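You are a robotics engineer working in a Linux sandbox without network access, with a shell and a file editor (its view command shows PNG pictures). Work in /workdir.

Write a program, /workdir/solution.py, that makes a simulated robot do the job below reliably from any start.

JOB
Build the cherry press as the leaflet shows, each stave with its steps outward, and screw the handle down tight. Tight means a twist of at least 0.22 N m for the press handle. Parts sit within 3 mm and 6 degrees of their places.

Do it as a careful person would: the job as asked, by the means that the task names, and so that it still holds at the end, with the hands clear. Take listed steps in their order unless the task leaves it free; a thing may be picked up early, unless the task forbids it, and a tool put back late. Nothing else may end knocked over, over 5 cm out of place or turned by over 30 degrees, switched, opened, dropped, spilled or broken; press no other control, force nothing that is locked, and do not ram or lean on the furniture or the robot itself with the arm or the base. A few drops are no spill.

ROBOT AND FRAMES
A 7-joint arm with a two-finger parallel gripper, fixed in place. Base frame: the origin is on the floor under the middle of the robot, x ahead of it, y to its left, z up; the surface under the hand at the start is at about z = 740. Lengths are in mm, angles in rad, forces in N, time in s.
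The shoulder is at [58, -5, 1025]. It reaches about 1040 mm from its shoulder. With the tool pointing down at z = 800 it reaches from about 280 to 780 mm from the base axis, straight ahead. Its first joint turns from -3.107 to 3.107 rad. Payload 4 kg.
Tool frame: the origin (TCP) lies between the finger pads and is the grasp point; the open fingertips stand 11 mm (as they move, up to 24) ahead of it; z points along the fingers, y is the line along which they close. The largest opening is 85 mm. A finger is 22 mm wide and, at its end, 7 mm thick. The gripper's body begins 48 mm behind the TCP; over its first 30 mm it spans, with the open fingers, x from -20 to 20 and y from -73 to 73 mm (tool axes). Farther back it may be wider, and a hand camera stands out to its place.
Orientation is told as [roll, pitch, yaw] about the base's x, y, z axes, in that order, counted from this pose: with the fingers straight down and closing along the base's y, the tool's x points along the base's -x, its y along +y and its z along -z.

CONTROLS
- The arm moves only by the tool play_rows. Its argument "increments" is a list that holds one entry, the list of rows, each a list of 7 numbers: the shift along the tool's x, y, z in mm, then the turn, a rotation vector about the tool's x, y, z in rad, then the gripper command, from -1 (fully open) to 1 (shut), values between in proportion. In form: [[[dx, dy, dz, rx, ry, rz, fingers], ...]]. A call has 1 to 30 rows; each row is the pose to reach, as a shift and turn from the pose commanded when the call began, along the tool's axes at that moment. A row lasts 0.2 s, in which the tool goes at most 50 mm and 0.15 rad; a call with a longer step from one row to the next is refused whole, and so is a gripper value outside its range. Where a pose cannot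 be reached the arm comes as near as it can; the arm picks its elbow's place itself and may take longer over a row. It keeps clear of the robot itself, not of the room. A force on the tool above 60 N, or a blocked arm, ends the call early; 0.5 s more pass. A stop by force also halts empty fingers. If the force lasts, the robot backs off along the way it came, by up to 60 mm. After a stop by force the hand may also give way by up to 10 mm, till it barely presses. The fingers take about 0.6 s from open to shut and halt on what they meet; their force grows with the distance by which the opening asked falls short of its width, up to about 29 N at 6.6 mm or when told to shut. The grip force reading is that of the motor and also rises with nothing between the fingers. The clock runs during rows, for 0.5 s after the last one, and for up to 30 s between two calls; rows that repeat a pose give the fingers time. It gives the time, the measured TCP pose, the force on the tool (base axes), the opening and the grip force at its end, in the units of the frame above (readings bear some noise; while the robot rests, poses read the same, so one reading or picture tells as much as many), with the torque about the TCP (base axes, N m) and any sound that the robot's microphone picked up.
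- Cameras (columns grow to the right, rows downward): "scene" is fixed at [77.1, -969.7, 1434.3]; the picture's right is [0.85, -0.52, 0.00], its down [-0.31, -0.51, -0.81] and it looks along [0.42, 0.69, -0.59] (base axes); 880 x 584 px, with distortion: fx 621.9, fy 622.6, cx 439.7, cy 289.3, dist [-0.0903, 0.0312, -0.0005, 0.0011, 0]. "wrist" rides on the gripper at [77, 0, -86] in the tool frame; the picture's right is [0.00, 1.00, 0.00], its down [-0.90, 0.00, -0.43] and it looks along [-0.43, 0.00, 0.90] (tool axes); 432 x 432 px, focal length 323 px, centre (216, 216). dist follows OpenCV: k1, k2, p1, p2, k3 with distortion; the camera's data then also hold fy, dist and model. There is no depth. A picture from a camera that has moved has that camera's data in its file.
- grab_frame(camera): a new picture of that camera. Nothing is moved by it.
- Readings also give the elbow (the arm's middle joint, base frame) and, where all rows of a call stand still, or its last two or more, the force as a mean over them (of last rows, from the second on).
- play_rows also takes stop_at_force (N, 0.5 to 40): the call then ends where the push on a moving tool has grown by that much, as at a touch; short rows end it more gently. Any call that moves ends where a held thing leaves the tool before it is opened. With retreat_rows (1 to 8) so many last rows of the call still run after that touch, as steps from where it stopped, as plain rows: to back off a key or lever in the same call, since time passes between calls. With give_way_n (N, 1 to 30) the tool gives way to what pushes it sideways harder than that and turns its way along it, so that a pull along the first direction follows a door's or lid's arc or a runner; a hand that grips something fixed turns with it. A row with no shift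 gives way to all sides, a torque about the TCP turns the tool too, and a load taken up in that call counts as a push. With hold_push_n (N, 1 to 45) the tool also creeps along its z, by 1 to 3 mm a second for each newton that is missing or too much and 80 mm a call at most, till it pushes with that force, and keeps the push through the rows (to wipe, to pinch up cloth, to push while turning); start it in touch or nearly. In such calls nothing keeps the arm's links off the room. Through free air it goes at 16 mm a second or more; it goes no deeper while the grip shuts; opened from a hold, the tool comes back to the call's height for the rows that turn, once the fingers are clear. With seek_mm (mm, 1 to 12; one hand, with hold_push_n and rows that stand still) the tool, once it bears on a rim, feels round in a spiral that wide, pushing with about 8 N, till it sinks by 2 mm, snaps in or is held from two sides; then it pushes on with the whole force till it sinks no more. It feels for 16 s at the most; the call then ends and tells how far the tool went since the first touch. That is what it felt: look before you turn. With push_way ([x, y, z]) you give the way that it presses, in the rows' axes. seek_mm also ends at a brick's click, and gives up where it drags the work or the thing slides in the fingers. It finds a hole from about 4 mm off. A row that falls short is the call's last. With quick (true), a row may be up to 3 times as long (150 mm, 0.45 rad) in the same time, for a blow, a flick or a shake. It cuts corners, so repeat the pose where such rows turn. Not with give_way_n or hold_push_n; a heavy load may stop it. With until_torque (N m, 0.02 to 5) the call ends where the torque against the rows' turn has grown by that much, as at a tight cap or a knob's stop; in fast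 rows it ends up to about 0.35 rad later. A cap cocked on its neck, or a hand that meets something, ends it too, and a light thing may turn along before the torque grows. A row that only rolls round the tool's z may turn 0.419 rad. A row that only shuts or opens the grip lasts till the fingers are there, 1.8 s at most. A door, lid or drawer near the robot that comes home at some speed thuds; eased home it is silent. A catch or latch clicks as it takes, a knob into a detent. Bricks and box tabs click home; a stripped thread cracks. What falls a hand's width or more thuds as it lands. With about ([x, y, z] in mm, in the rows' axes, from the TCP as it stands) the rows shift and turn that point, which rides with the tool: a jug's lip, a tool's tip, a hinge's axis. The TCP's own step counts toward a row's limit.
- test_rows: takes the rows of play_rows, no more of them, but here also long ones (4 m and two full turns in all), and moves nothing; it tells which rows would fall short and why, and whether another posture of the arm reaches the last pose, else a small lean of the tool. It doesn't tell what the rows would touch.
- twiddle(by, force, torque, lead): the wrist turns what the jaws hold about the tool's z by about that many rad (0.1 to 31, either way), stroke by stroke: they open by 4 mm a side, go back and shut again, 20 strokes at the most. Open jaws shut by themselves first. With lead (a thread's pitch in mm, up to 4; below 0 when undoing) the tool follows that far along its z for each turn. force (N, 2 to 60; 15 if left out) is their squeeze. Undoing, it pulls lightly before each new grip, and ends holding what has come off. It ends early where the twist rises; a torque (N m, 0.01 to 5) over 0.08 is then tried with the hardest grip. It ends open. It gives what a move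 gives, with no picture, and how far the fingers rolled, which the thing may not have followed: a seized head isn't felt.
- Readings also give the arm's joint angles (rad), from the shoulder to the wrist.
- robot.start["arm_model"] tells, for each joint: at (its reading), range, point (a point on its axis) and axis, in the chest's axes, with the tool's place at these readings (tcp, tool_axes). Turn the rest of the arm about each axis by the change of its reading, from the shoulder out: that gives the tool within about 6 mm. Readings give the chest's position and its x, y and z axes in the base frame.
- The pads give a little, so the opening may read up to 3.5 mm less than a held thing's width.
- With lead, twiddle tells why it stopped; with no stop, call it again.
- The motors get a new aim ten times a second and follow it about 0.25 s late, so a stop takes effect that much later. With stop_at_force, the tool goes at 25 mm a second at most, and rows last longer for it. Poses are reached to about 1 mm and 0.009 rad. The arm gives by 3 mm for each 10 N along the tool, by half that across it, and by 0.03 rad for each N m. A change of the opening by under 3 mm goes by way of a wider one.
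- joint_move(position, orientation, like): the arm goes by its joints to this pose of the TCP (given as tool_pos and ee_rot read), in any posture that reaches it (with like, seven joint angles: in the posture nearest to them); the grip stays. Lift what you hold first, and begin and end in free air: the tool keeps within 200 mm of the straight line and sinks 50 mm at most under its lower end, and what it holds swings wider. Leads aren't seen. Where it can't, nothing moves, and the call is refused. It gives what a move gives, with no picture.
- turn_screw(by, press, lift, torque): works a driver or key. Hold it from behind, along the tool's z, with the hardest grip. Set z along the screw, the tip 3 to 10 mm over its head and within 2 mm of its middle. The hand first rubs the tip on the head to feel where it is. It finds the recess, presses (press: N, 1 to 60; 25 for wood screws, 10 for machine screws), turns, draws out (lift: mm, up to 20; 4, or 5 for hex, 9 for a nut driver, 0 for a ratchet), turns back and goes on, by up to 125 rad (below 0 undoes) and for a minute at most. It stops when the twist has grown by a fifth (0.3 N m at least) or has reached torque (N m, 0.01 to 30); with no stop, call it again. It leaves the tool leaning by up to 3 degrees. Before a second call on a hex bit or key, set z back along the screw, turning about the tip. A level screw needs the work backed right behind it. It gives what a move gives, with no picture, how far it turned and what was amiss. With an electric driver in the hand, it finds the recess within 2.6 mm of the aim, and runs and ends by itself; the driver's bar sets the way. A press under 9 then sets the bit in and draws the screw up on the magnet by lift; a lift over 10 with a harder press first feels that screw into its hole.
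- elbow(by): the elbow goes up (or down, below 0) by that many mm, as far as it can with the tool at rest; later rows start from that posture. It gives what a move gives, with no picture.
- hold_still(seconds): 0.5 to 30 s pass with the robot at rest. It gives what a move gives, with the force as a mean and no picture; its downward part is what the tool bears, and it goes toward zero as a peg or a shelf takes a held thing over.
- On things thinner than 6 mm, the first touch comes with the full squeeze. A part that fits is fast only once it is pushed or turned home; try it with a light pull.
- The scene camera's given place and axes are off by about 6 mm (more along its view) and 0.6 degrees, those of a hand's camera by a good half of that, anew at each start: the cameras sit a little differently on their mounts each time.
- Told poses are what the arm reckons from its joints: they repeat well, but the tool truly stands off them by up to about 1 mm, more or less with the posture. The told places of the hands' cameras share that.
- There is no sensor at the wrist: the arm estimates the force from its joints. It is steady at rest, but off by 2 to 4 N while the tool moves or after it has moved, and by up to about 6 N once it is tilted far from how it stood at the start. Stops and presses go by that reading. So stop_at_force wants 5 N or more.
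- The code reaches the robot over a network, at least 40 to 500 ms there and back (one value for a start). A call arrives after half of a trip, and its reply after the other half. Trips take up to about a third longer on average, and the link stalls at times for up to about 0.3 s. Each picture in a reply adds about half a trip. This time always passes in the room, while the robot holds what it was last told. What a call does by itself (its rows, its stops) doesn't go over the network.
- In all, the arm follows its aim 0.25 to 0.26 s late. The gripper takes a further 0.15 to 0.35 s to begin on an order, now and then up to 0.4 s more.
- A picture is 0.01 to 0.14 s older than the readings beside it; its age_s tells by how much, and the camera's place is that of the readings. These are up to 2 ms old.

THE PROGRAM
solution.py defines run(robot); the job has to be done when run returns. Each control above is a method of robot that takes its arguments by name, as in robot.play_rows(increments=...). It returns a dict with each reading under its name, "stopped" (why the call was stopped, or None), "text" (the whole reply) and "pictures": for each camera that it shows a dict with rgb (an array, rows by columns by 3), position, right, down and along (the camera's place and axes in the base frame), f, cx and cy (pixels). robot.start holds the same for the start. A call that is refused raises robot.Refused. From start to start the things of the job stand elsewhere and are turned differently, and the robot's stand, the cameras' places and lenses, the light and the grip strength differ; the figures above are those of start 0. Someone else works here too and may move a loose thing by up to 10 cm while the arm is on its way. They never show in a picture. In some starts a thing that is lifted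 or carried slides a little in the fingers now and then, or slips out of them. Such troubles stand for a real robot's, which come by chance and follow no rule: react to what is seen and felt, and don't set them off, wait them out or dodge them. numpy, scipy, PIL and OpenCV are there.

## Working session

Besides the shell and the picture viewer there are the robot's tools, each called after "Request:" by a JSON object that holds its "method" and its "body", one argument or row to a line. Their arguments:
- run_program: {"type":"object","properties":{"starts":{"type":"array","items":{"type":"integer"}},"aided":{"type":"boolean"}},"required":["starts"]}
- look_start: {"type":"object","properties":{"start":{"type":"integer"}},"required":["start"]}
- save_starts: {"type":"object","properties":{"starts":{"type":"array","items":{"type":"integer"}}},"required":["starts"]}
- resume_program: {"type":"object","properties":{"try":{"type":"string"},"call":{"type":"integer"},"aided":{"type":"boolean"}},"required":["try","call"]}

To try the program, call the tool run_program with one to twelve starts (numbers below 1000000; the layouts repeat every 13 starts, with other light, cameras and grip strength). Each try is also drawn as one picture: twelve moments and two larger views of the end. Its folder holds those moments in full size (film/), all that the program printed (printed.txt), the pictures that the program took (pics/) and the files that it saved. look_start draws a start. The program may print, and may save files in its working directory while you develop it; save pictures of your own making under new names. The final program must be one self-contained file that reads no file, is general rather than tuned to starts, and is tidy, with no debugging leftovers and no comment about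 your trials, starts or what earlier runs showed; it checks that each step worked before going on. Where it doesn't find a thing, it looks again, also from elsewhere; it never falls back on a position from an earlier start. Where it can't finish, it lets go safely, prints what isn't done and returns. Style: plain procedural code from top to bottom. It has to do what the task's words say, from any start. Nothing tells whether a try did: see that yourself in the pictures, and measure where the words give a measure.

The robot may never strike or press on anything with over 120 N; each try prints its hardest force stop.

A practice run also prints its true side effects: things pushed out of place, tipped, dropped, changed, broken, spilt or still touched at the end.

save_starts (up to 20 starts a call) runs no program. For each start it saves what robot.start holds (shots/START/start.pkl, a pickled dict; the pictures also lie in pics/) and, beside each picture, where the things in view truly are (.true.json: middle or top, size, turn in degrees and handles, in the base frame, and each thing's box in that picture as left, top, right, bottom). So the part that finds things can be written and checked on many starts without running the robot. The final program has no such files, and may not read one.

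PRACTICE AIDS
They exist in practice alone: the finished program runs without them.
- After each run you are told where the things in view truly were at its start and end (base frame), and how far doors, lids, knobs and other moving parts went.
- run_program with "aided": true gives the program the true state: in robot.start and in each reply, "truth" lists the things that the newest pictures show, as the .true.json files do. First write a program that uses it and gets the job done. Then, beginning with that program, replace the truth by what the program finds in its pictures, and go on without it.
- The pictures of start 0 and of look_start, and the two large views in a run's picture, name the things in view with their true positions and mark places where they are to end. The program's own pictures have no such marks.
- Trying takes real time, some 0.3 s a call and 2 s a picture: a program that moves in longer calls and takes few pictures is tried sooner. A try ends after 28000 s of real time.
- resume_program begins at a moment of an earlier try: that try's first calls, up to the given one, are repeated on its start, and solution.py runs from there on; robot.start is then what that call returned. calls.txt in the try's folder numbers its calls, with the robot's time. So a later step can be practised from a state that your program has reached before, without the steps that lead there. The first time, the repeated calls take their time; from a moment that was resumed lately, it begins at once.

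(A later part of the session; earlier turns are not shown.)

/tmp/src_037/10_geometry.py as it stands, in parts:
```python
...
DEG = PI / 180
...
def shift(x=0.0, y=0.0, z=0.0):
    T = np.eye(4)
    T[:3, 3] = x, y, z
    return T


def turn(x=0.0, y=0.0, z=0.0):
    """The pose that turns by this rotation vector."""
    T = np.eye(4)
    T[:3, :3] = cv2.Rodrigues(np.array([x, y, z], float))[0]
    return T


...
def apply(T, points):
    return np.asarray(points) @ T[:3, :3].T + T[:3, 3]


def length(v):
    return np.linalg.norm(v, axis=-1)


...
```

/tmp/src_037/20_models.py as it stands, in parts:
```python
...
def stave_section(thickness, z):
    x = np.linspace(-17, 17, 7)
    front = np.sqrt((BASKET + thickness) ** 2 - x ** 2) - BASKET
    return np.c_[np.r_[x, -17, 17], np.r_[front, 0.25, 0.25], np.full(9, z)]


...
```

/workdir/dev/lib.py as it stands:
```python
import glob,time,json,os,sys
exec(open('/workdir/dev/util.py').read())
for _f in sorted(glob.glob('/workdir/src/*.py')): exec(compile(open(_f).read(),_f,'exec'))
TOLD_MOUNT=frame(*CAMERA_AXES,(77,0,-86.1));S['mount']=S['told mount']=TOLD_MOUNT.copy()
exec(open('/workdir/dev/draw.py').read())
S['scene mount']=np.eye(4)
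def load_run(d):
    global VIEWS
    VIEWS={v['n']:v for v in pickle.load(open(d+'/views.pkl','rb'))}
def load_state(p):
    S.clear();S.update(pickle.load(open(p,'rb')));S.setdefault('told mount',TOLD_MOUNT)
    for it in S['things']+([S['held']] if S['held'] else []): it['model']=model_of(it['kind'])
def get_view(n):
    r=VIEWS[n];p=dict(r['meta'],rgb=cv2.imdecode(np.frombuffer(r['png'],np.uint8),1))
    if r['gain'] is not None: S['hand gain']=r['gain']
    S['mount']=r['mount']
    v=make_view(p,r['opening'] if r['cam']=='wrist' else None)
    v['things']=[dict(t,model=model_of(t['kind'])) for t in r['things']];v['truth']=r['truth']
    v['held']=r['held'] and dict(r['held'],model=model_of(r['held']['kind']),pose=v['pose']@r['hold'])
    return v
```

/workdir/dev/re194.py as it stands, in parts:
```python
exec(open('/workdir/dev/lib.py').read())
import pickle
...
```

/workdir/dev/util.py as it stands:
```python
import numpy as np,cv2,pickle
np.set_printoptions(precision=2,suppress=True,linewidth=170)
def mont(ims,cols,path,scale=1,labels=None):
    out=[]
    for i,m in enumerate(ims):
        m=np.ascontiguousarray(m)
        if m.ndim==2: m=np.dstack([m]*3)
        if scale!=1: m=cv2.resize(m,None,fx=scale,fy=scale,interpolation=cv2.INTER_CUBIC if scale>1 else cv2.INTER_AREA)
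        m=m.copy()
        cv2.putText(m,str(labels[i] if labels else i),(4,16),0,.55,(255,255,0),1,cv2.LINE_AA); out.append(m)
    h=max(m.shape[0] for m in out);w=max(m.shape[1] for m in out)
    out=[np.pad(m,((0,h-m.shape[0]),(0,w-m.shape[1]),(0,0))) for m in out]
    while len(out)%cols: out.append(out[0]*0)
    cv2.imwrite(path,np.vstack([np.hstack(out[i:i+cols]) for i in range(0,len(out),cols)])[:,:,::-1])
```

```bash
cd /workdir; ls runs/037_start211 runs/037_start211/film; ls runs/037_start211/pics | tail -8; tail -25 runs/037_start211/calls.txt | cut -c1-260; ls /tmp/*.py dev
```

```text
runs/037_start211:
calls.txt
film
film.png
pics
printed.txt
solution.py

runs/037_start211/film:
00_0s.png
01_32s.png
02_109s.png
03_184s.png
04_260s.png
05_402s.png
06_562s.png
07_867s.png
08_1014s.png
09_1185s.png
10_1458s.png
11_1682s.png
971_wrist.json
971_wrist.png
974_wrist.json
974_wrist.png
977_wrist.json
977_wrist.png
980_wrist.json
980_wrist.png
893 1639.2 s play_rows
894 1642.8 s play_rows
895 1643.7 s play_rows
896 1645.2 s play_rows
897 1646.6 s play_rows
898 1650.4 s play_rows
899 1650.6 s grab_frame
900 1653.8 s play_rows
901 1655.5 s play_rows
902 1659.7 s play_rows
903 1660.9 s play_rows
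904 1661.8 s play_rows
905 1663.2 s play_rows
906 1664.7 s play_rows
907 1665.7 s play_rows
908 1665.8 s grab_frame
909 1668.2 s play_rows
910 1669.8 s play_rows
911 1670.0 s grab_frame
912 1675.4 s joint_move
913 1676.9 s play_rows
914 1677.1 s grab_frame
915 1679.6 s play_rows
916 1681.8 s joint_move
917 1681.9 s grab_frame
/tmp/a.py
/tmp/all.py
/tmp/b.py
/tmp/c.py
/tmp/d.py
/tmp/d1.py
/tmp/d10.py
/tmp/d11.py
/tmp/d2.py
/tmp/d3.py
/tmp/d4.py
/tmp/d5.py
/tmp/d6.py
/tmp/d7.py
/tmp/d8.py
/tmp/d9.py
/tmp/e.py
/tmp/e1.py
/tmp/e2.py
/tmp/e3.py
/tmp/e4.py
/tmp/e5.py
/tmp/e6.py
/tmp/e7.py
/tmp/e8.py
/tmp/f.py
/tmp/final.py
/tmp/g.py
/tmp/lean.py
/tmp/mkstate.py
/tmp/seq.py
/tmp/seq2.py
/tmp/solution_final_023.py
/tmp/solution_final_029.py
/tmp/solution_final_037.py

dev:
P.json
aside.py
base0.py
cal.pkl
cal.py
colours.py
confuse.py
det.py
draw.py
dry.py
ed.py
final.py
harness.py
holds.py
lg.sh
lib.py
lib0.py
lint.py
mk.py
mk.sh
moves.py
plans.py
re194.py
reach.py
recal.py
recal2.py
shapefit.py
shapes_p.py
show.py
slides.py
sum.py
t1.py
t2.py
t3.py
t4.py
t5.py
t6.py
t7.py
t8.py
t_survey.py
util.py
zoom.py
```

```bash
cd /workdir; python3 - <<'E'
import glob,cv2,numpy as np
rows=[]
for s in (211,216):
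    fs=sorted(glob.glob(f'runs/037_start{s}/pics/*_wrist.png'),key=lambda f:int(f.split('/')[-1].split('_')[0]))[-4:]
    print(fs)
    rows.append(np.hstack([cv2.imread(f) for f in fs]))
cv2.imwrite('v/end.png',np.vstack(rows))
E
cat runs/037_start211/pics/980_wrist.json; for s in 206 207 216; do ls runs/037_start$s/pics | wc -l; done
```

```text
['runs/037_start211/pics/971_wrist.png', 'runs/037_start211/pics/974_wrist.png', 'runs/037_start211/pics/977_wrist.png', 'runs/037_start211/pics/980_wrist.png']
['runs/037_start216/pics/1008_wrist.png', 'runs/037_start216/pics/1011_wrist.png', 'runs/037_start216/pics/1014_wrist.png', 'runs/037_start216/pics/1017_wrist.png']
{"position": [526.1, 83.6, 1070.2], "right": [-0.5035, -0.6612, -0.5561], "down": [-0.8612, 0.3323, 0.3846], "along": [-0.0695, 0.6725, -0.7367], "f": 322.7, "cx": 216.0, "cy": 216.0, "age_s": 0.023}474
594
500
```

View /workdir/v/end.png

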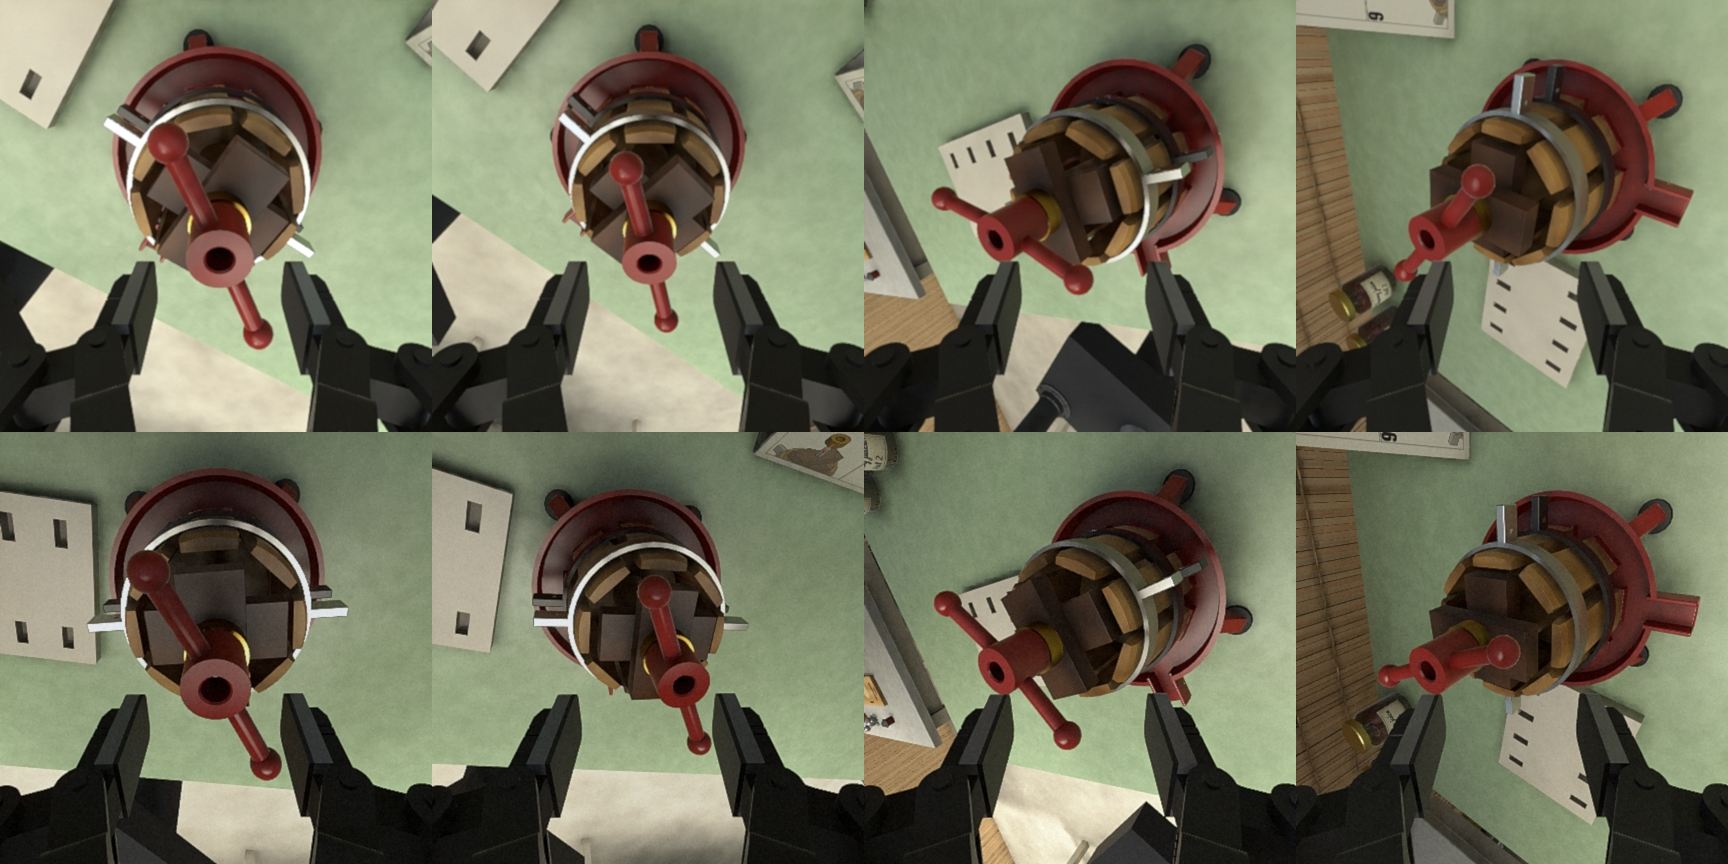

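```bash
cd /workdir; cat > /tmp/eighth.py <<'E'
exec(open('/workdir/dev/lib.py').read())
rows=[]
for s,ax,yaw in ((211,(530,248),0),(216,(543,391.6),11)):
    P=shift(*ax,740)@turn(z=yaw*DEG)@shift(0,48,51)
    fs=sorted(glob.glob(f'runs/037_start{s}/pics/*_wrist.png'),key=lambda f:int(f.split('/')[-1].split('_')[0]))
    cands=[]
    for f in fs[-62:]:
        m=json.load(open(f[:-3]+'json'))
        R=np.array([m['right'],m['down'],m['along']]);c=np.array(m['position'])
        def pr(X):
            q=(X-c)@R.T;return q[:,:2]/q[:,2:]*m['f']+(m['cx'],m['cy'])
        top=apply(P,stave_section(10,104)[[7,0,1,2,3,4,5,6,8]]);uv=pr(top)
        d=length(top.mean(0)-c)
        if d<300 and (uv>30).all() and (uv[:,0]<400).all() and (uv[:,1]<270).all():
            im=cv2.resize(cv2.imread(f),None,fx=2.5,fy=2.5,interpolation=cv2.INTER_CUBIC)
            im=np.clip(im*1.4,0,255).astype(np.uint8)
            cv2.polylines(im,[np.round(uv*2.5).astype(np.int32)],True,(255,255,0),1)
            im=cv2.getRectSubPix(im,(400,400),tuple(map(float,uv.mean(0)*2.5)))
            cv2.putText(im,f'{s} '+f.split('/')[-1],(5,20),0,.6,(0,255,255),2);cands.append(im)
    print(len(cands))
    rows.append(np.hstack([cands[int(k)] for k in np.linspace(2,len(cands)-4,4)]))
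cv2.imwrite('v/end.png',np.vstack(rows))
E
python3 /tmp/eighth.py
```

```text
25
31
```

View /workdir/v/end.png

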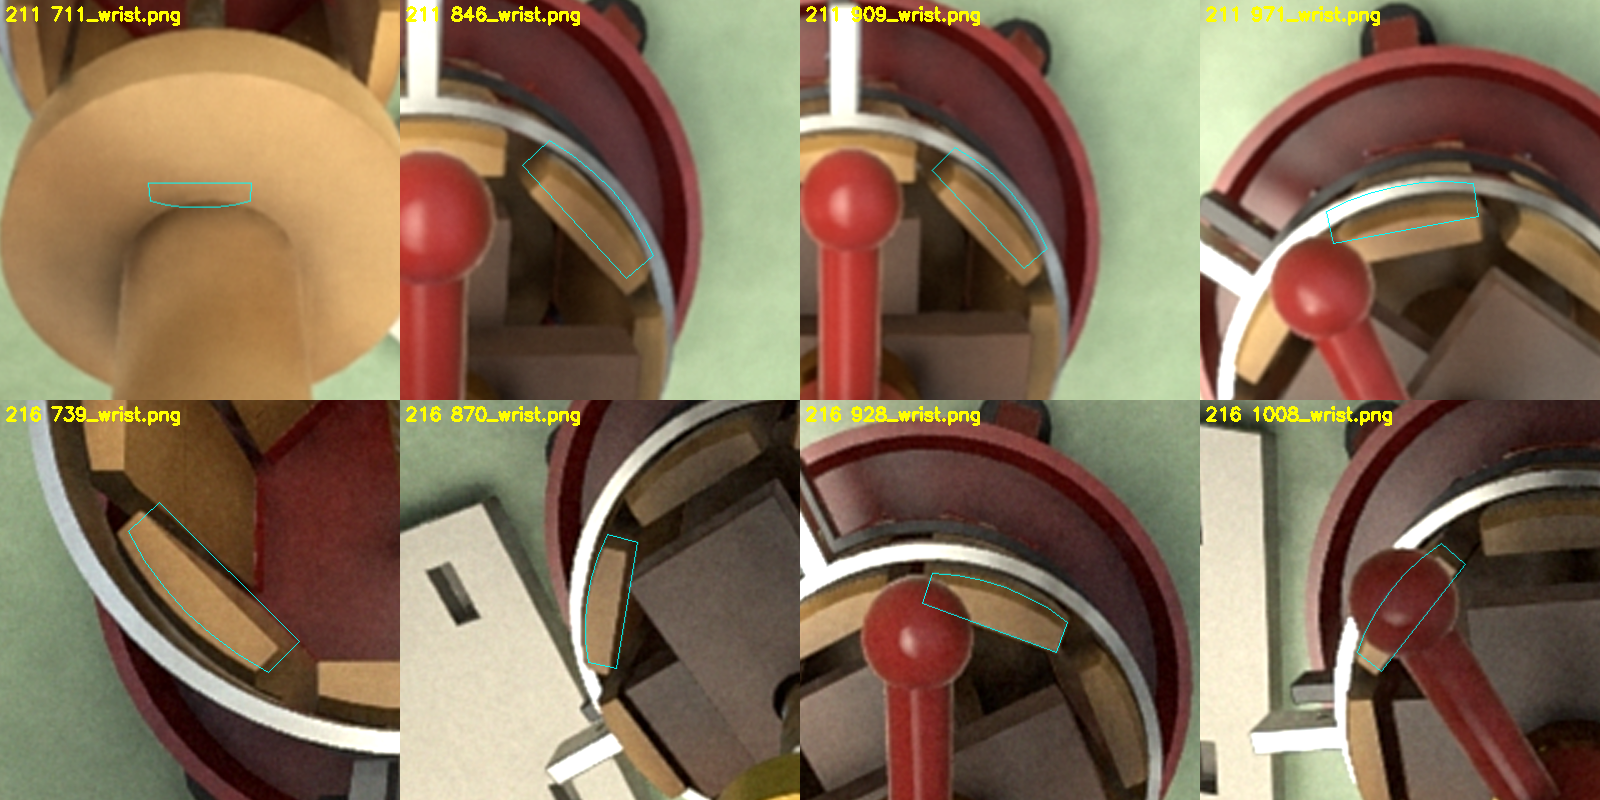

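Request:
{"method": "run_program", "body": {
  "starts": [218,219,220,221,222,223,224,225,226,227,228,230]
}}

```text
start 218: the program ran to its end; ended at 2194 s after 1208 calls; force stops 0; side effects: none; picture: runs/038_start218/film.png
truly, at the start (base frame, mm): cherry press pan middle [628.0, -110.0, 844.0], turned -49.0 degrees; oak stave middle [932.0, 115.0, 749.0], turned 36.0 degrees; oak stave middle [902.0, -88.0, 749.0], turned 125.0 degrees; oak stave middle [741.0, -224.0, 749.0], turned 133.0 degrees; oak stave middle [942.0, 197.0, 749.0], turned 25.0 degrees; oak stave middle [566.0, 181.0, 749.0], turned -139.0 degrees; oak stave middle [510.0, 129.0, 749.0], turned 15.0 degrees; oak stave middle [639.0, 136.0, 749.0], turned 135.0 degrees; oak stave middle [435.0, -8.0, 749.0], turned 81.0 degrees; wide hoop middle [316.0, -210.0, 748.0], turned 51.0 degrees; narrow hoop middle [503.0, -315.0, 748.0], turned -68.0 degrees; pressing plunger middle [412.0, -479.0, 790.0], turned 147.0 degrees; spacer block middle [589.0, 60.0, 748.0], turned 23.0 degrees; spacer block middle [703.0, 232.0, 748.0], turned 11.0 degrees; thrust collar middle [776.0, 277.0, 746.0], turned -145.0 degrees; press handle middle [158.0, -418.0, 756.0], turned -12.0 degrees
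truly, at the end (base frame, mm): cherry press pan middle [628.0, -110.0, 844.0], turned -49.0 degrees; oak stave middle [643.0, -44.0, 844.0], turned -4.0 degrees; oak stave middle [682.0, -64.0, 845.0], turned -49.0 degrees; oak stave middle [601.0, -58.0, 844.0], turned 42.0 degrees; oak stave middle [636.0, -157.0, 844.0], turned 176.0 degrees; oak stave middle [582.0, -97.0, 844.0], turned 87.0 degrees; oak stave middle [696.0, -105.0, 844.0], turned -94.0 degrees; oak stave middle [677.0, -143.0, 845.0], turned -139.0 degrees; oak stave middle [596.0, -138.0, 845.0], turned 131.0 degrees; wide hoop middle [639.0, -100.0, 830.0], turned 131.0 degrees; narrow hoop middle [639.0, -100.0, 875.0], turned -49.0 degrees; pressing plunger middle [639.0, -101.0, 840.0], turned 93.0 degrees; spacer block middle [640.0, -101.0, 898.0], turned -49.0 degrees; spacer block middle [640.0, -101.0, 914.0], turned 41.0 degrees; thrust collar middle [639.0, -101.0, 928.0], turned 174.0 degrees; press handle middle [639.0, -101.0, 950.0], turned 35.0 degrees
The stave slipped out of the fingers.
The stave slipped out of the fingers.
The stave slipped out of the fingers.
The press is built and its handle is tight.

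start 219: the program ran to its end; ended at 1617 s after 896 calls; force stops 0; side effects: none; picture: runs/038_start219/film.png
truly, at the start (base frame, mm): cherry press pan middle [486.0, 265.0, 844.0], turned -44.0 degrees; oak stave middle [555.0, 431.0, 749.0], turned -100.0 degrees; oak stave middle [443.0, 409.0, 749.0], turned 113.0 degrees; oak stave middle [160.0, 455.0, 749.0], turned -148.0 degrees; oak stave middle [153.0, 545.0, 754.0], turned -5.0 degrees; oak stave middle [510.0, 501.0, 757.0], turned -84.0 degrees; oak stave middle [487.0, 667.0, 749.0], turned 79.0 degrees; oak stave middle [345.0, 306.0, 749.0], turned 135.0 degrees; oak stave middle [620.0, 387.0, 749.0], turned -87.0 degrees; wide hoop middle [596.0, 73.0, 748.0], turned -50.0 degrees; narrow hoop middle [731.0, 167.0, 748.0], turned 135.0 degrees; pressing plunger middle [827.0, -43.0, 790.0], turned -140.0 degrees; spacer block middle [206.0, 323.0, 748.0], turned 138.0 degrees; spacer block middle [102.0, 413.0, 748.0], turned -78.0 degrees; thrust collar middle [415.0, 104.0, 746.0], turned 79.0 degrees; press handle middle [722.0, -137.0, 756.0], turned 122.0 degrees
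truly, at the end (base frame, mm): cherry press pan middle [486.0, 265.0, 844.0], turned -44.0 degrees; oak stave middle [455.0, 315.0, 844.0], turned 46.0 degrees; oak stave middle [439.0, 275.0, 844.0], turned 91.0 degrees; oak stave middle [497.0, 219.0, 844.0], turned -179.0 degrees; oak stave middle [536.0, 316.0, 845.0], turned -44.0 degrees; oak stave middle [456.0, 235.0, 845.0], turned 136.0 degrees; oak stave middle [537.0, 236.0, 845.0], turned -134.0 degrees; oak stave middle [553.0, 276.0, 844.0], turned -89.0 degrees; wide hoop middle [496.0, 275.0, 830.0], turned -44.0 degrees; narrow hoop middle [496.0, 276.0, 875.0], turned 136.0 degrees; pressing plunger middle [496.0, 276.0, 840.0], turned -90.0 degrees; spacer block middle [496.0, 276.0, 914.0], turned 46.0 degrees; spacer block middle [495.0, 276.0, 898.0], turned -44.0 degrees; thrust collar middle [496.0, 276.0, 928.0], turned 94.0 degrees; press handle middle [496.0, 275.0, 950.0], turned 132.0 degrees; stave holder middle [318.0, 488.0, 749.0], turned -45.0 degrees
The press is built and its handle is tight.

start 220: the program ran to its end; ended at 1707 s after 946 calls; force stops 0; side effects: none; picture: runs/038_start220/film.png
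truly, at the start (base frame, mm): cherry press pan middle [549.0, 393.0, 844.0], turned -49.0 degrees; oak stave middle [341.0, 797.0, 749.0], turned 150.0 degrees; oak stave middle [229.0, 392.0, 749.0], turned -117.0 degrees; oak stave middle [419.0, 471.0, 749.0], turned 135.0 degrees; oak stave middle [169.0, 700.0, 756.0], turned -64.0 degrees; oak stave middle [517.0, 701.0, 749.0], turned 117.0 degrees; oak stave middle [128.0, 644.0, 749.0], turned 152.0 degrees; oak stave middle [154.0, 461.0, 749.0], turned -40.0 degrees; oak stave middle [448.0, 227.0, 749.0], turned 111.0 degrees; wide hoop middle [582.0, 126.0, 748.0], turned -49.0 degrees; narrow hoop middle [731.0, 233.0, 748.0], turned 138.0 degrees; pressing plunger middle [915.0, 93.0, 790.0], turned 158.0 degrees; spacer block middle [307.0, 393.0, 748.0], turned -52.0 degrees; spacer block middle [140.0, 521.0, 748.0], turned 68.0 degrees; thrust collar middle [348.0, 278.0, 746.0], turned 72.0 degrees; press handle middle [780.0, -17.0, 756.0], turned -152.0 degrees
truly, at the end (base frame, mm): cherry press pan middle [549.0, 393.0, 844.0], turned -49.0 degrees; oak stave middle [617.0, 398.0, 844.0], turned -94.0 degrees; oak stave middle [557.0, 345.0, 844.0], turned 177.0 degrees; oak stave middle [503.0, 405.0, 844.0], turned 86.0 degrees; oak stave middle [517.0, 364.0, 845.0], turned 131.0 degrees; oak stave middle [603.0, 439.0, 845.0], turned -49.0 degrees; oak stave middle [598.0, 359.0, 844.0], turned -138.0 degrees; oak stave middle [523.0, 445.0, 844.0], turned 41.0 degrees; wide hoop middle [560.0, 402.0, 830.0], turned -49.0 degrees; narrow hoop middle [560.0, 402.0, 875.0], turned 131.0 degrees; pressing plunger middle [560.0, 401.0, 840.0], turned -128.0 degrees; spacer block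 middle [560.0, 402.0, 898.0], turned -49.0 degrees; spacer block middle [561.0, 402.0, 914.0], turned 41.0 degrees; thrust collar middle [560.0, 402.0, 928.0], turned 59.0 degrees; press handle middle [560.0, 402.0, 950.0], turned -114.0 degrees; stave holder middle [353.0, 594.0, 749.0], turned -45.0 degrees
The press is built and its handle is tight.

start 221: the program ran to its end; ended at 1786 s after 972 calls; force stops 0; side effects: none; picture: runs/038_start221/film.png
truly, at the start (base frame, mm): cherry press pan middle [592.0, -177.0, 844.0], turned 87.0 degrees; oak stave middle [455.0, 108.0, 747.0], turned 154.0 degrees; oak stave middle [771.0, -98.0, 749.0], turned 105.0 degrees; oak stave middle [783.0, 83.0, 749.0], turned 43.0 degrees; oak stave middle [485.0, 33.0, 749.0], turned 13.0 degrees; oak stave middle [466.0, 166.0, 763.0], turned -16.0 degrees; oak stave middle [665.0, 247.0, 749.0], turned -113.0 degrees; oak stave middle [830.0, 86.0, 757.0], turned -59.0 degrees; oak stave middle [423.0, -117.0, 749.0], turned -92.0 degrees; wide hoop middle [433.0, -476.0, 748.0], turned 70.0 degrees; narrow hoop middle [645.0, -380.0, 748.0], turned -90.0 degrees; pressing plunger middle [724.0, -582.0, 790.0], turned -76.0 degrees; spacer block middle [387.0, 132.0, 748.0], turned 178.0 degrees; spacer block middle [492.0, 317.0, 748.0], turned -156.0 degrees; thrust collar middle [411.0, -259.0, 746.0], turned -64.0 degrees; press handle middle [553.0, -671.0, 756.0], turned 128.0 degrees
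truly, at the end (base frame, mm): cherry press pan middle [592.0, -177.0, 844.0], turned 87.0 degrees; oak stave middle [536.0, -213.0, 844.0], turned 132.0 degrees; oak stave middle [581.0, -119.0, 844.0], turned -3.0 degrees; oak stave middle [616.0, -218.0, 844.0], turned -138.0 degrees; oak stave middle [621.0, -137.0, 844.0], turned -48.0 degrees; oak stave middle [522.0, -172.0, 845.0], turned 87.0 degrees; oak stave middle [540.0, -133.0, 844.0], turned 42.0 degrees; oak stave middle [635.0, -179.0, 845.0], turned -93.0 degrees; oak stave middle [576.0, -232.0, 845.0], turned 177.0 degrees; wide hoop middle [579.0, -175.0, 830.0], turned 87.0 degrees; narrow hoop middle [578.0, -175.0, 875.0], turned -93.0 degrees; pressing plunger middle [578.0, -175.0, 840.0], turned 6.0 degrees; spacer block middle [579.0, -175.0, 898.0], turned 87.0 degrees; spacer block middle [578.0, -175.0, 914.0], turned 177.0 degrees; thrust collar middle [578.0, -175.0, 928.0], turned -54.0 degrees; press handle middle [578.0, -176.0, 950.0], turned -159.0 degrees
The block slipped out of the fingers.
The press is built and its handle is tight.

start 222: the program ran to its end; ended at 2241 s after 1189 calls; force stops 0; side effects: none; picture: runs/038_start222/film.png
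truly, at the start (base frame, mm): cherry press pan middle [689.0, 55.0, 844.0], turned -89.0 degrees; oak stave middle [908.0, 347.0, 749.0], turned -24.0 degrees; oak stave middle [581.0, 319.0, 759.0], turned 160.0 degrees; oak stave middle [685.0, 459.0, 749.0], turned -104.0 degrees; oak stave middle [717.0, 190.0, 749.0], turned -92.0 degrees; oak stave middle [738.0, 495.0, 749.0], turned -109.0 degrees; oak stave middle [578.0, 260.0, 749.0], turned -13.0 degrees; oak stave middle [468.0, 262.0, 749.0], turned -165.0 degrees; oak stave middle [649.0, 223.0, 767.0], turned 171.0 degrees; wide hoop middle [568.0, -169.0, 748.0], turned 2.0 degrees; narrow hoop middle [765.0, -152.0, 748.0], turned -96.0 degrees; pressing plunger middle [701.0, -338.0, 790.0], turned 111.0 degrees; spacer block middle [512.0, 143.0, 748.0], turned -152.0 degrees; spacer block middle [549.0, 445.0, 748.0], turned 69.0 degrees; thrust collar middle [501.0, -38.0, 746.0], turned -72.0 degrees; press handle middle [574.0, -483.0, 756.0], turned -29.0 degrees
truly, at the end (base frame, mm): cherry press pan middle [689.0, 55.0, 844.0], turned -89.0 degrees; oak stave middle [662.0, 96.0, 844.0], turned 46.0 degrees; oak stave middle [701.0, 112.0, 844.0], turned 2.0 degrees; oak stave middle [759.0, 57.0, 845.0], turned -89.0 degrees; oak stave middle [744.0, 16.0, 844.0], turned -134.0 degrees; oak stave middle [704.0, -2.0, 844.0], turned -179.0 degrees; oak stave middle [663.0, 15.0, 844.0], turned 136.0 degrees; oak stave middle [742.0, 97.0, 844.0], turned -44.0 degrees; oak stave middle [646.0, 54.0, 845.0], turned 92.0 degrees; wide hoop middle [704.0, 56.0, 830.0], turned 91.0 degrees; narrow hoop middle [703.0, 56.0, 875.0], turned -89.0 degrees; pressing plunger middle [702.0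, 55.0, 840.0], turned 154.0 degrees; spacer block middle [704.0, 55.0, 898.0], turned -89.0 degrees; spacer block middle [703.0, 56.0, 914.0], turned 1.0 degrees; thrust collar middle [702.0, 56.0, 928.0], turned -49.0 degrees; press handle middle [703.0, 56.0, 950.0], turned -61.0 degrees
The stave slipped out of the fingers.
The stave slipped out of the fingers.
The stave slipped out of the fingers.
The stave slipped out of the fingers.
The block slipped out of the fingers.
The handle slipped out of the fingers.
The press is built and its handle is tight.

start 223: the program ran to its end; ended at 2374 s after 1109 calls; force stops 0; side effects: cp collar on the floor; picture: runs/038_start223/film.png
truly, at the start (base frame, mm): cherry press pan middle [466.0, 366.0, 844.0], turned -41.0 degrees; oak stave middle [45.0, 483.0, 749.0], turned -71.0 degrees; oak stave middle [579.0, 523.0, 749.0], turned 79.0 degrees; oak stave middle [314.0, 794.0, 749.0], turned 101.0 degrees; oak stave middle [472.0, 590.0, 749.0], turned -30.0 degrees; oak stave middle [121.0, 497.0, 760.0], turned -36.0 degrees; oak stave middle [60.0, 677.0, 749.0], turned 36.0 degrees; oak stave middle [176.0, 349.0, 749.0], turned -70.0 degrees; oak stave middle [473.0, 512.0, 749.0], turned 77.0 degrees; wide hoop middle [542.0, 127.0, 748.0], turned -30.0 degrees; narrow hoop middle [657.0, 263.0, 748.0], turned -46.0 degrees; pressing plunger middle [848.0, 186.0, 790.0], turned -123.0 degrees; spacer block middle [234.0, 447.0, 748.0], turned -38.0 degrees; spacer block middle [125.0, 448.0, 748.0], turned 146.0 degrees; thrust collar middle [326.0, 260.0, 746.0], turned -29.0 degrees; press handle middle [733.0, -18.0, 756.0], turned 97.0 degrees
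truly, at the end (base frame, mm): cherry press pan middle [466.0, 366.0, 844.0], turned -41.0 degrees; oak stave middle [513.0, 418.0, 845.0], turned -41.0 degrees; oak stave middle [479.0, 319.0, 844.0], turned -177.0 degrees; oak stave middle [532.0, 379.0, 844.0], turned -86.0 degrees; oak stave middle [517.0, 339.0, 845.0], turned -131.0 degrees; oak stave middle [438.0, 334.0, 845.0], turned 139.0 degrees; oak stave middle [419.0, 372.0, 845.0], turned 94.0 degrees; oak stave middle [472.0, 433.0, 845.0], turned 4.0 degrees; oak stave middle [433.0, 414.0, 845.0], turned 48.0 degrees; wide hoop middle [476.0, 376.0, 830.0], turned -41.0 degrees; narrow hoop middle [476.0, 376.0, 875.0], turned -41.0 degrees; pressing plunger middle [475.0, 375.0, 840.0], turned -69.0 degrees; spacer block middle [476.0, 376.0, 914.0], turned -131.0 degrees; spacer block middle [476.0, 375.0, 898.0], turned 139.0 degrees; thrust collar middle [198.0, 161.0, 6.0], turned -19.0 degrees; press handle middle [733.0, -18.0, 756.0], turned 97.0 degrees
The stave slipped out of the fingers.
The block slipped out of the fingers.
The collar slipped out of the fingers.
Not done: these parts are not in place: collar, handle

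start 224: the program ran to its end; ended at 1527 s after 898 calls; force stops 0; side effects: none; picture: runs/038_start224/film.png
truly, at the start (base frame, mm): cherry press pan middle [520.0, 238.0, 844.0], turned -45.0 degrees; oak stave middle [126.0, 344.0, 749.0], turned -108.0 degrees; oak stave middle [618.0, 371.0, 749.0], turned -25.0 degrees; oak stave middle [584.0, 484.0, 755.0], turned -147.0 degrees; oak stave middle [405.0, 139.0, 749.0], turned -20.0 degrees; oak stave middle [578.0, 444.0, 749.0], turned 150.0 degrees; oak stave middle [576.0, 60.0, 749.0], turned -16.0 degrees; wide hoop middle [663.0, -76.0, 748.0], turned 127.0 degrees; narrow hoop middle [745.0, 135.0, 748.0], turned -126.0 degrees; pressing plunger middle [847.0, 19.0, 790.0], turned 86.0 degrees; spacer block middle [260.0, 259.0, 748.0], turned 11.0 degrees; spacer block middle [144.0, 430.0, 748.0], turned 60.0 degrees; thrust collar middle [370.0, 145.0, 746.0], turned 118.0 degrees; press handle middle [812.0, -188.0, 756.0], turned 120.0 degrees; stave holder middle [355.0, 434.0, 749.0], turned -47.0 degrees
truly, at the end (base frame, mm): cherry press pan middle [520.0, 238.0, 844.0], turned -45.0 degrees; oak stave middle [489.0, 288.0, 844.0], turned 45.0 degrees; oak stave middle [570.0, 207.0, 845.0], turned -135.0 degrees; oak stave middle [587.0, 248.0, 844.0], turned -90.0 degrees; oak stave middle [570.0, 288.0, 845.0], turned -45.0 degrees; oak stave middle [473.0, 247.0, 844.0], turned 90.0 degrees; oak stave middle [530.0, 191.0, 844.0], turned -180.0 degrees; oak stave middle [489.0, 207.0, 845.0], turned 135.0 degrees; wide hoop middle [529.0, 248.0, 830.0], turned 135.0 degrees; narrow hoop middle [530.0, 247.0, 875.0], turned -45.0 degrees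; pressing plunger middle [529.0, 248.0, 840.0], turned 138.0 degrees; spacer block middle [529.0, 248.0, 898.0], turned -45.0 degrees; spacer block middle [529.0, 248.0, 914.0], turned 45.0 degrees; thrust collar middle [529.0, 247.0, 928.0], turned 129.0 degrees; press handle middle [530.0, 248.0, 950.0], turned 101.0 degrees; stave holder middle [355.0, 434.0, 749.0], turned -47.0 degrees
The press is built and its handle is tight.

start 225: the program ran to its end; ended at 1510 s after 892 calls; force stops 0; side effects: none; picture: runs/038_start225/film.png
truly, at the start (base frame, mm): cherry press pan middle [492.0, -40.0, 844.0], turned -90.0 degrees; oak stave middle [616.0, 411.0, 749.0], turned 91.0 degrees; oak stave middle [401.0, 40.0, 749.0], turned -4.0 degrees; oak stave middle [750.0, 157.0, 749.0], turned 5.0 degrees; oak stave middle [668.0, 262.0, 757.0], turned -42.0 degrees; oak stave middle [537.0, 342.0, 759.0], turned 165.0 degrees; oak stave middle [699.0, 183.0, 747.0], turned -169.0 degrees; oak stave middle [323.0, 225.0, 749.0], turned -93.0 degrees; oak stave middle [711.0, -36.0, 749.0], turned -44.0 degrees; wide hoop middle [368.0, -309.0, 748.0], turned -6.0 degrees; narrow hoop middle [569.0, -323.0, 748.0], turned -80.0 degrees; pressing plunger middle [556.0, -559.0, 790.0], turned 53.0 degrees; spacer block middle [321.0, 53.0, 748.0], turned -164.0 degrees; spacer block middle [329.0, 308.0, 748.0], turned 65.0 degrees; thrust collar middle [298.0, -73.0, 746.0], turned 80.0 degrees; press handle middle [412.0, -573.0, 756.0], turned -136.0 degrees
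truly, at the end (base frame, mm): cherry press pan middle [492.0, -40.0, 844.0], turned -90.0 degrees; oak stave middle [507.0, 18.0, 844.0], turned 0.0 degrees; oak stave middle [547.0, 1.0, 844.0], turned -45.0 degrees; oak stave middle [547.0, -80.0, 844.0], turned -135.0 degrees; oak stave middle [564.0, -39.0, 845.0], turned -90.0 degrees; oak stave middle [507.0, -97.0, 844.0], turned -180.0 degrees; oak stave middle [465.0, 1.0, 844.0], turned 46.0 degrees; oak stave middle [449.0, -40.0, 845.0], turned 91.0 degrees; oak stave middle [466.0, -80.0, 844.0], turned 135.0 degrees; wide hoop middle [507.0, -39.0, 830.0], turned 90.0 degrees; narrow hoop middle [507.0, -39.0, 875.0], turned -89.0 degrees; pressing plunger middle [506.0, -39.0, 840.0], turned 142.0 degrees; spacer block middle [507.0, -39.0, 914.0], turned -180.0 degrees; spacer block middle [507.0, -39.0, 898.0], turned 90.0 degrees; thrust collar middle [507.0, -39.0, 928.0], turned 72.0 degrees; press handle middle [506.0, -40.0, 950.0], turned -106.0 degrees
The press is built and its handle is tight.

start 226: the program ran to its end; ended at 1527 s after 869 calls; force stops 0; side effects: none; picture: runs/038_start226/film.png
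truly, at the start (base frame, mm): cherry press pan middle [381.0, -388.0, 844.0], turned -135.0 degrees; oak stave middle [370.0, -271.0, 749.0], turned -58.0 degrees; oak stave middle [644.0, -350.0, 758.0], turned -149.0 degrees; oak stave middle [503.0, -302.0, 761.0], turned 138.0 degrees; oak stave middle [742.0, -330.0, 749.0], turned -80.0 degrees; oak stave middle [411.0, -83.0, 749.0], turned 107.0 degrees; oak stave middle [757.0, -218.0, 749.0], turned 111.0 degrees; oak stave middle [575.0, -450.0, 749.0], turned -114.0 degrees; oak stave middle [258.0, -281.0, 749.0], turned 118.0 degrees; wide hoop middle [145.0, -446.0, 748.0], turned -25.0 degrees; narrow hoop middle [272.0, -589.0, 748.0], turned -137.0 degrees; pressing plunger middle [124.0, -766.0, 790.0], turned -71.0 degrees; spacer block middle [436.0, -153.0, 748.0], turned -132.0 degrees; spacer block middle [581.0, -24.0, 748.0], turned 22.0 degrees; thrust collar middle [368.0, -195.0, 746.0], turned -53.0 degrees; press handle middle [-4.0, -577.0, 756.0], turned 39.0 degrees
truly, at the end (base frame, mm): cherry press pan middle [381.0, -388.0, 844.0], turned -135.0 degrees; oak stave middle [431.0, -359.0, 845.0], turned -45.0 degrees; oak stave middle [431.0, -440.0, 845.0], turned -135.0 degrees; oak stave middle [350.0, -358.0, 845.0], turned 45.0 degrees; oak stave middle [333.0, -399.0, 844.0], turned 90.0 degrees; oak stave middle [448.0, -399.0, 844.0], turned -90.0 degrees; oak stave middle [391.0, -456.0, 844.0], turned 180.0 degrees; oak stave middle [391.0, -342.0, 844.0], turned 0.0 degrees; oak stave middle [350.0, -439.0, 844.0], turned 134.0 degrees; wide hoop middle [391.0, -399.0, 830.0], turned 45.0 degrees; narrow hoop middle [390.0, -400.0, 875.0], turned -136.0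 degrees; pressing plunger middle [391.0, -399.0, 840.0], turned -35.0 degrees; spacer block middle [390.0, -400.0, 914.0], turned 134.0 degrees; spacer block middle [391.0, -399.0, 898.0], turned 44.0 degrees; thrust collar middle [390.0, -398.0, 928.0], turned -72.0 degrees; press handle middle [391.0, -398.0, 950.0], turned 38.0 degrees
The stave slipped out of the fingers.
The press is built and its handle is tight.

start 227: the program ran to its end; ended at 1693 s after 924 calls; force stops 0; side effects: none; picture: runs/038_start227/film.png
truly, at the start (base frame, mm): cherry press pan middle [450.0, 379.0, 844.0], turned -45.0 degrees; oak stave middle [437.0, 545.0, 749.0], turned -32.0 degrees; oak stave middle [311.0, 782.0, 749.0], turned 110.0 degrees; oak stave middle [130.0, 711.0, 749.0], turned -43.0 degrees; oak stave middle [325.0, 451.0, 749.0], turned -45.0 degrees; oak stave middle [605.0, 569.0, 749.0], turned 13.0 degrees; oak stave middle [201.0, 401.0, 749.0], turned -92.0 degrees; oak stave middle [206.0, 478.0, 749.0], turned -157.0 degrees; oak stave middle [601.0, 441.0, 752.0], turned -42.0 degrees; wide hoop middle [505.0, 176.0, 748.0], turned -138.0 degrees; narrow hoop middle [739.0, 244.0, 748.0], turned 140.0 degrees; pressing plunger middle [725.0, -78.0, 790.0], turned -123.0 degrees; spacer block middle [323.0, 292.0, 748.0], turned 145.0 degrees; spacer block middle [92.0, 550.0, 748.0], turned -149.0 degrees; thrust collar middle [100.0, 436.0, 746.0], turned 0.0 degrees; press handle middle [622.0, 40.0, 756.0], turned -121.0 degrees
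truly, at the end (base frame, mm): cherry press pan middle [450.0, 379.0, 844.0], turned -45.0 degrees; oak stave middle [459.0, 332.0, 844.0], turned -180.0 degrees; oak stave middle [500.0, 429.0, 845.0], turned -45.0 degrees; oak stave middle [499.0, 349.0, 845.0], turned -135.0 degrees; oak stave middle [418.0, 429.0, 844.0], turned 45.0 degrees; oak stave middle [459.0, 446.0, 844.0], turned 0.0 degrees; oak stave middle [402.0, 388.0, 844.0], turned 90.0 degrees; oak stave middle [516.0, 389.0, 844.0], turned -90.0 degrees; oak stave middle [419.0, 348.0, 845.0], turned 135.0 degrees; wide hoop middle [458.0, 389.0, 830.0], turned -45.0 degrees; narrow hoop middle [458.0, 389.0, 875.0], turned 135.0 degrees; pressing plunger middle [459.0, 388.0, 840.0], turned -52.0 degrees; spacer block middle [458.0, 389.0, 898.0], turned 135.0 degrees; spacer block middle [460.0, 388.0, 914.0], turned -135.0 degrees; thrust collar middle [459.0, 388.0, 928.0], turned -48.0 degrees; press handle middle [459.0, 389.0, 950.0], turned -111.0 degrees
The press is built and its handle is tight.

start 228: the program ran to its end; ended at 1547 s after 883 calls; force stops 0; side effects: none; picture: runs/038_start228/film.png
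truly, at the start (base frame, mm): cherry press pan middle [561.0, 282.0, 844.0], turned -138.0 degrees; oak stave middle [366.0, 107.0, 749.0], turned 29.0 degrees; oak stave middle [530.0, 443.0, 747.0], turned 152.0 degrees; oak stave middle [297.0, 267.0, 749.0], turned -91.0 degrees; oak stave middle [146.0, 322.0, 749.0], turned 102.0 degrees; oak stave middle [451.0, 535.0, 747.0], turned -138.0 degrees; oak stave middle [169.0, 517.0, 749.0], turned 45.0 degrees; oak stave middle [575.0, 438.0, 747.0], turned -38.0 degrees; oak stave middle [217.0, 238.0, 749.0], turned 49.0 degrees; wide hoop middle [541.0, 13.0, 748.0], turned -45.0 degrees; narrow hoop middle [707.0, 123.0, 748.0], turned 62.0 degrees; pressing plunger middle [880.0, -20.0, 790.0], turned -166.0 degrees; spacer block middle [407.0, 206.0, 748.0], turned -49.0 degrees; spacer block middle [242.0, 390.0, 748.0], turned -48.0 degrees; thrust collar middle [410.0, 109.0, 746.0], turned 12.0 degrees; press handle middle [805.0, -85.0, 756.0], turned 130.0 degrees
truly, at the end (base frame, mm): cherry press pan middle [560.0, 282.0, 844.0], turned -138.0 degrees; oak stave middle [512.0, 275.0, 844.0], turned 87.0 degrees; oak stave middle [566.0, 214.0, 844.0], turned 177.0 degrees; oak stave middle [607.0, 229.0, 845.0], turned -138.0 degrees; oak stave middle [531.0, 313.0, 845.0], turned 42.0 degrees; oak stave middle [572.0, 328.0, 844.0], turned -4.0 degrees; oak stave middle [527.0, 233.0, 844.0], turned 132.0 degrees; oak stave middle [626.0, 269.0, 844.0], turned -92.0 degrees; oak stave middle [611.0, 309.0, 845.0], turned -48.0 degrees; wide hoop middle [569.0, 270.0, 830.0], turned -138.0 degrees; narrow hoop middle [569.0, 270.0, 875.0], turned 42.0 degrees; pressing plunger middle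 [569.0, 271.0, 840.0], turned -92.0 degrees; spacer block middle [568.0, 271.0, 898.0], turned -138.0 degrees; spacer block middle [569.0, 271.0, 914.0], turned -48.0 degrees; thrust collar middle [569.0, 271.0, 928.0], turned 9.0 degrees; press handle middle [570.0, 271.0, 950.0], turned 131.0 degrees
The press is built and its handle is tight.

start 230: the program ran to its end; ended at 1999 s after 928 calls; force stops 0; side effects: cp stave5 on the floor; picture: runs/038_start230/film.png
truly, at the start (base frame, mm): cherry press pan middle [379.0, 450.0, 844.0], turned -45.0 degrees; oak stave middle [-7.0, 567.0, 749.0], turned 27.0 degrees; oak stave middle [270.0, 509.0, 749.0], turned 128.0 degrees; oak stave middle [155.0, 556.0, 749.0], turned 61.0 degrees; oak stave middle [265.0, 817.0, 749.0], turned 3.0 degrees; oak stave middle [82.0, 452.0, 749.0], turned 10.0 degrees; oak stave middle [494.0, 617.0, 749.0], turned 31.0 degrees; oak stave middle [416.0, 762.0, 749.0], turned -109.0 degrees; oak stave middle [176.0, 491.0, 749.0], turned -131.0 degrees; wide hoop middle [434.0, 196.0, 748.0], turned 13.0 degrees; narrow hoop middle [592.0, 368.0, 748.0], turned 47.0 degrees; pressing plunger middle [734.0, 232.0, 790.0], turned -29.0 degrees; spacer block middle [266.0, 327.0, 748.0], turned 158.0 degrees; spacer block middle [17.0, 700.0, 748.0], turned 58.0 degrees; thrust collar middle [193.0, 396.0, 746.0], turned -113.0 degrees; press handle middle [666.0, 99.0, 756.0], turned -47.0 degrees
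truly, at the end (base frame, mm): cherry press pan middle [379.0, 450.0, 844.0], turned -45.0 degrees; oak stave middle [348.0, 420.0, 845.0], turned 135.0 degrees; oak stave middle [389.0, 403.0, 845.0], turned -180.0 degrees; oak stave middle [348.0, 500.0, 845.0], turned 45.0 degrees; oak stave middle [428.0, 500.0, 845.0], turned -45.0 degrees; oak stave middle [-188.0, 585.0, 7.0], turned 83.0 degrees; oak stave middle [332.0, 460.0, 845.0], turned 90.0 degrees; oak stave middle [445.0, 459.0, 845.0], turned -90.0 degrees; oak stave middle [429.0, 419.0, 845.0], turned -135.0 degrees; wide hoop middle [434.0, 196.0, 748.0], turned 13.0 degrees; narrow hoop middle [592.0, 368.0, 748.0], turned 47.0 degrees; pressing plunger middle [734.0, 232.0, 790.0], turned -29.0 degrees; spacer block middle [266.0, 327.0, 748.0], turned 158.0 degrees; spacer block middle [17.0, 700.0, 748.0], turned 58.0 degrees; thrust collar middle [193.0, 396.0, 746.0], turned -113.0 degrees; press handle middle [666.0, 99.0, 756.0], turned -47.0 degrees
The stave slipped out of the fingers.
The stave slipped out of the fingers.
The stave slipped out of the fingers.
Not done: these parts are not in place: stave, wide hoop, narrow hoop, plunger, block, block, collar, handle
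```

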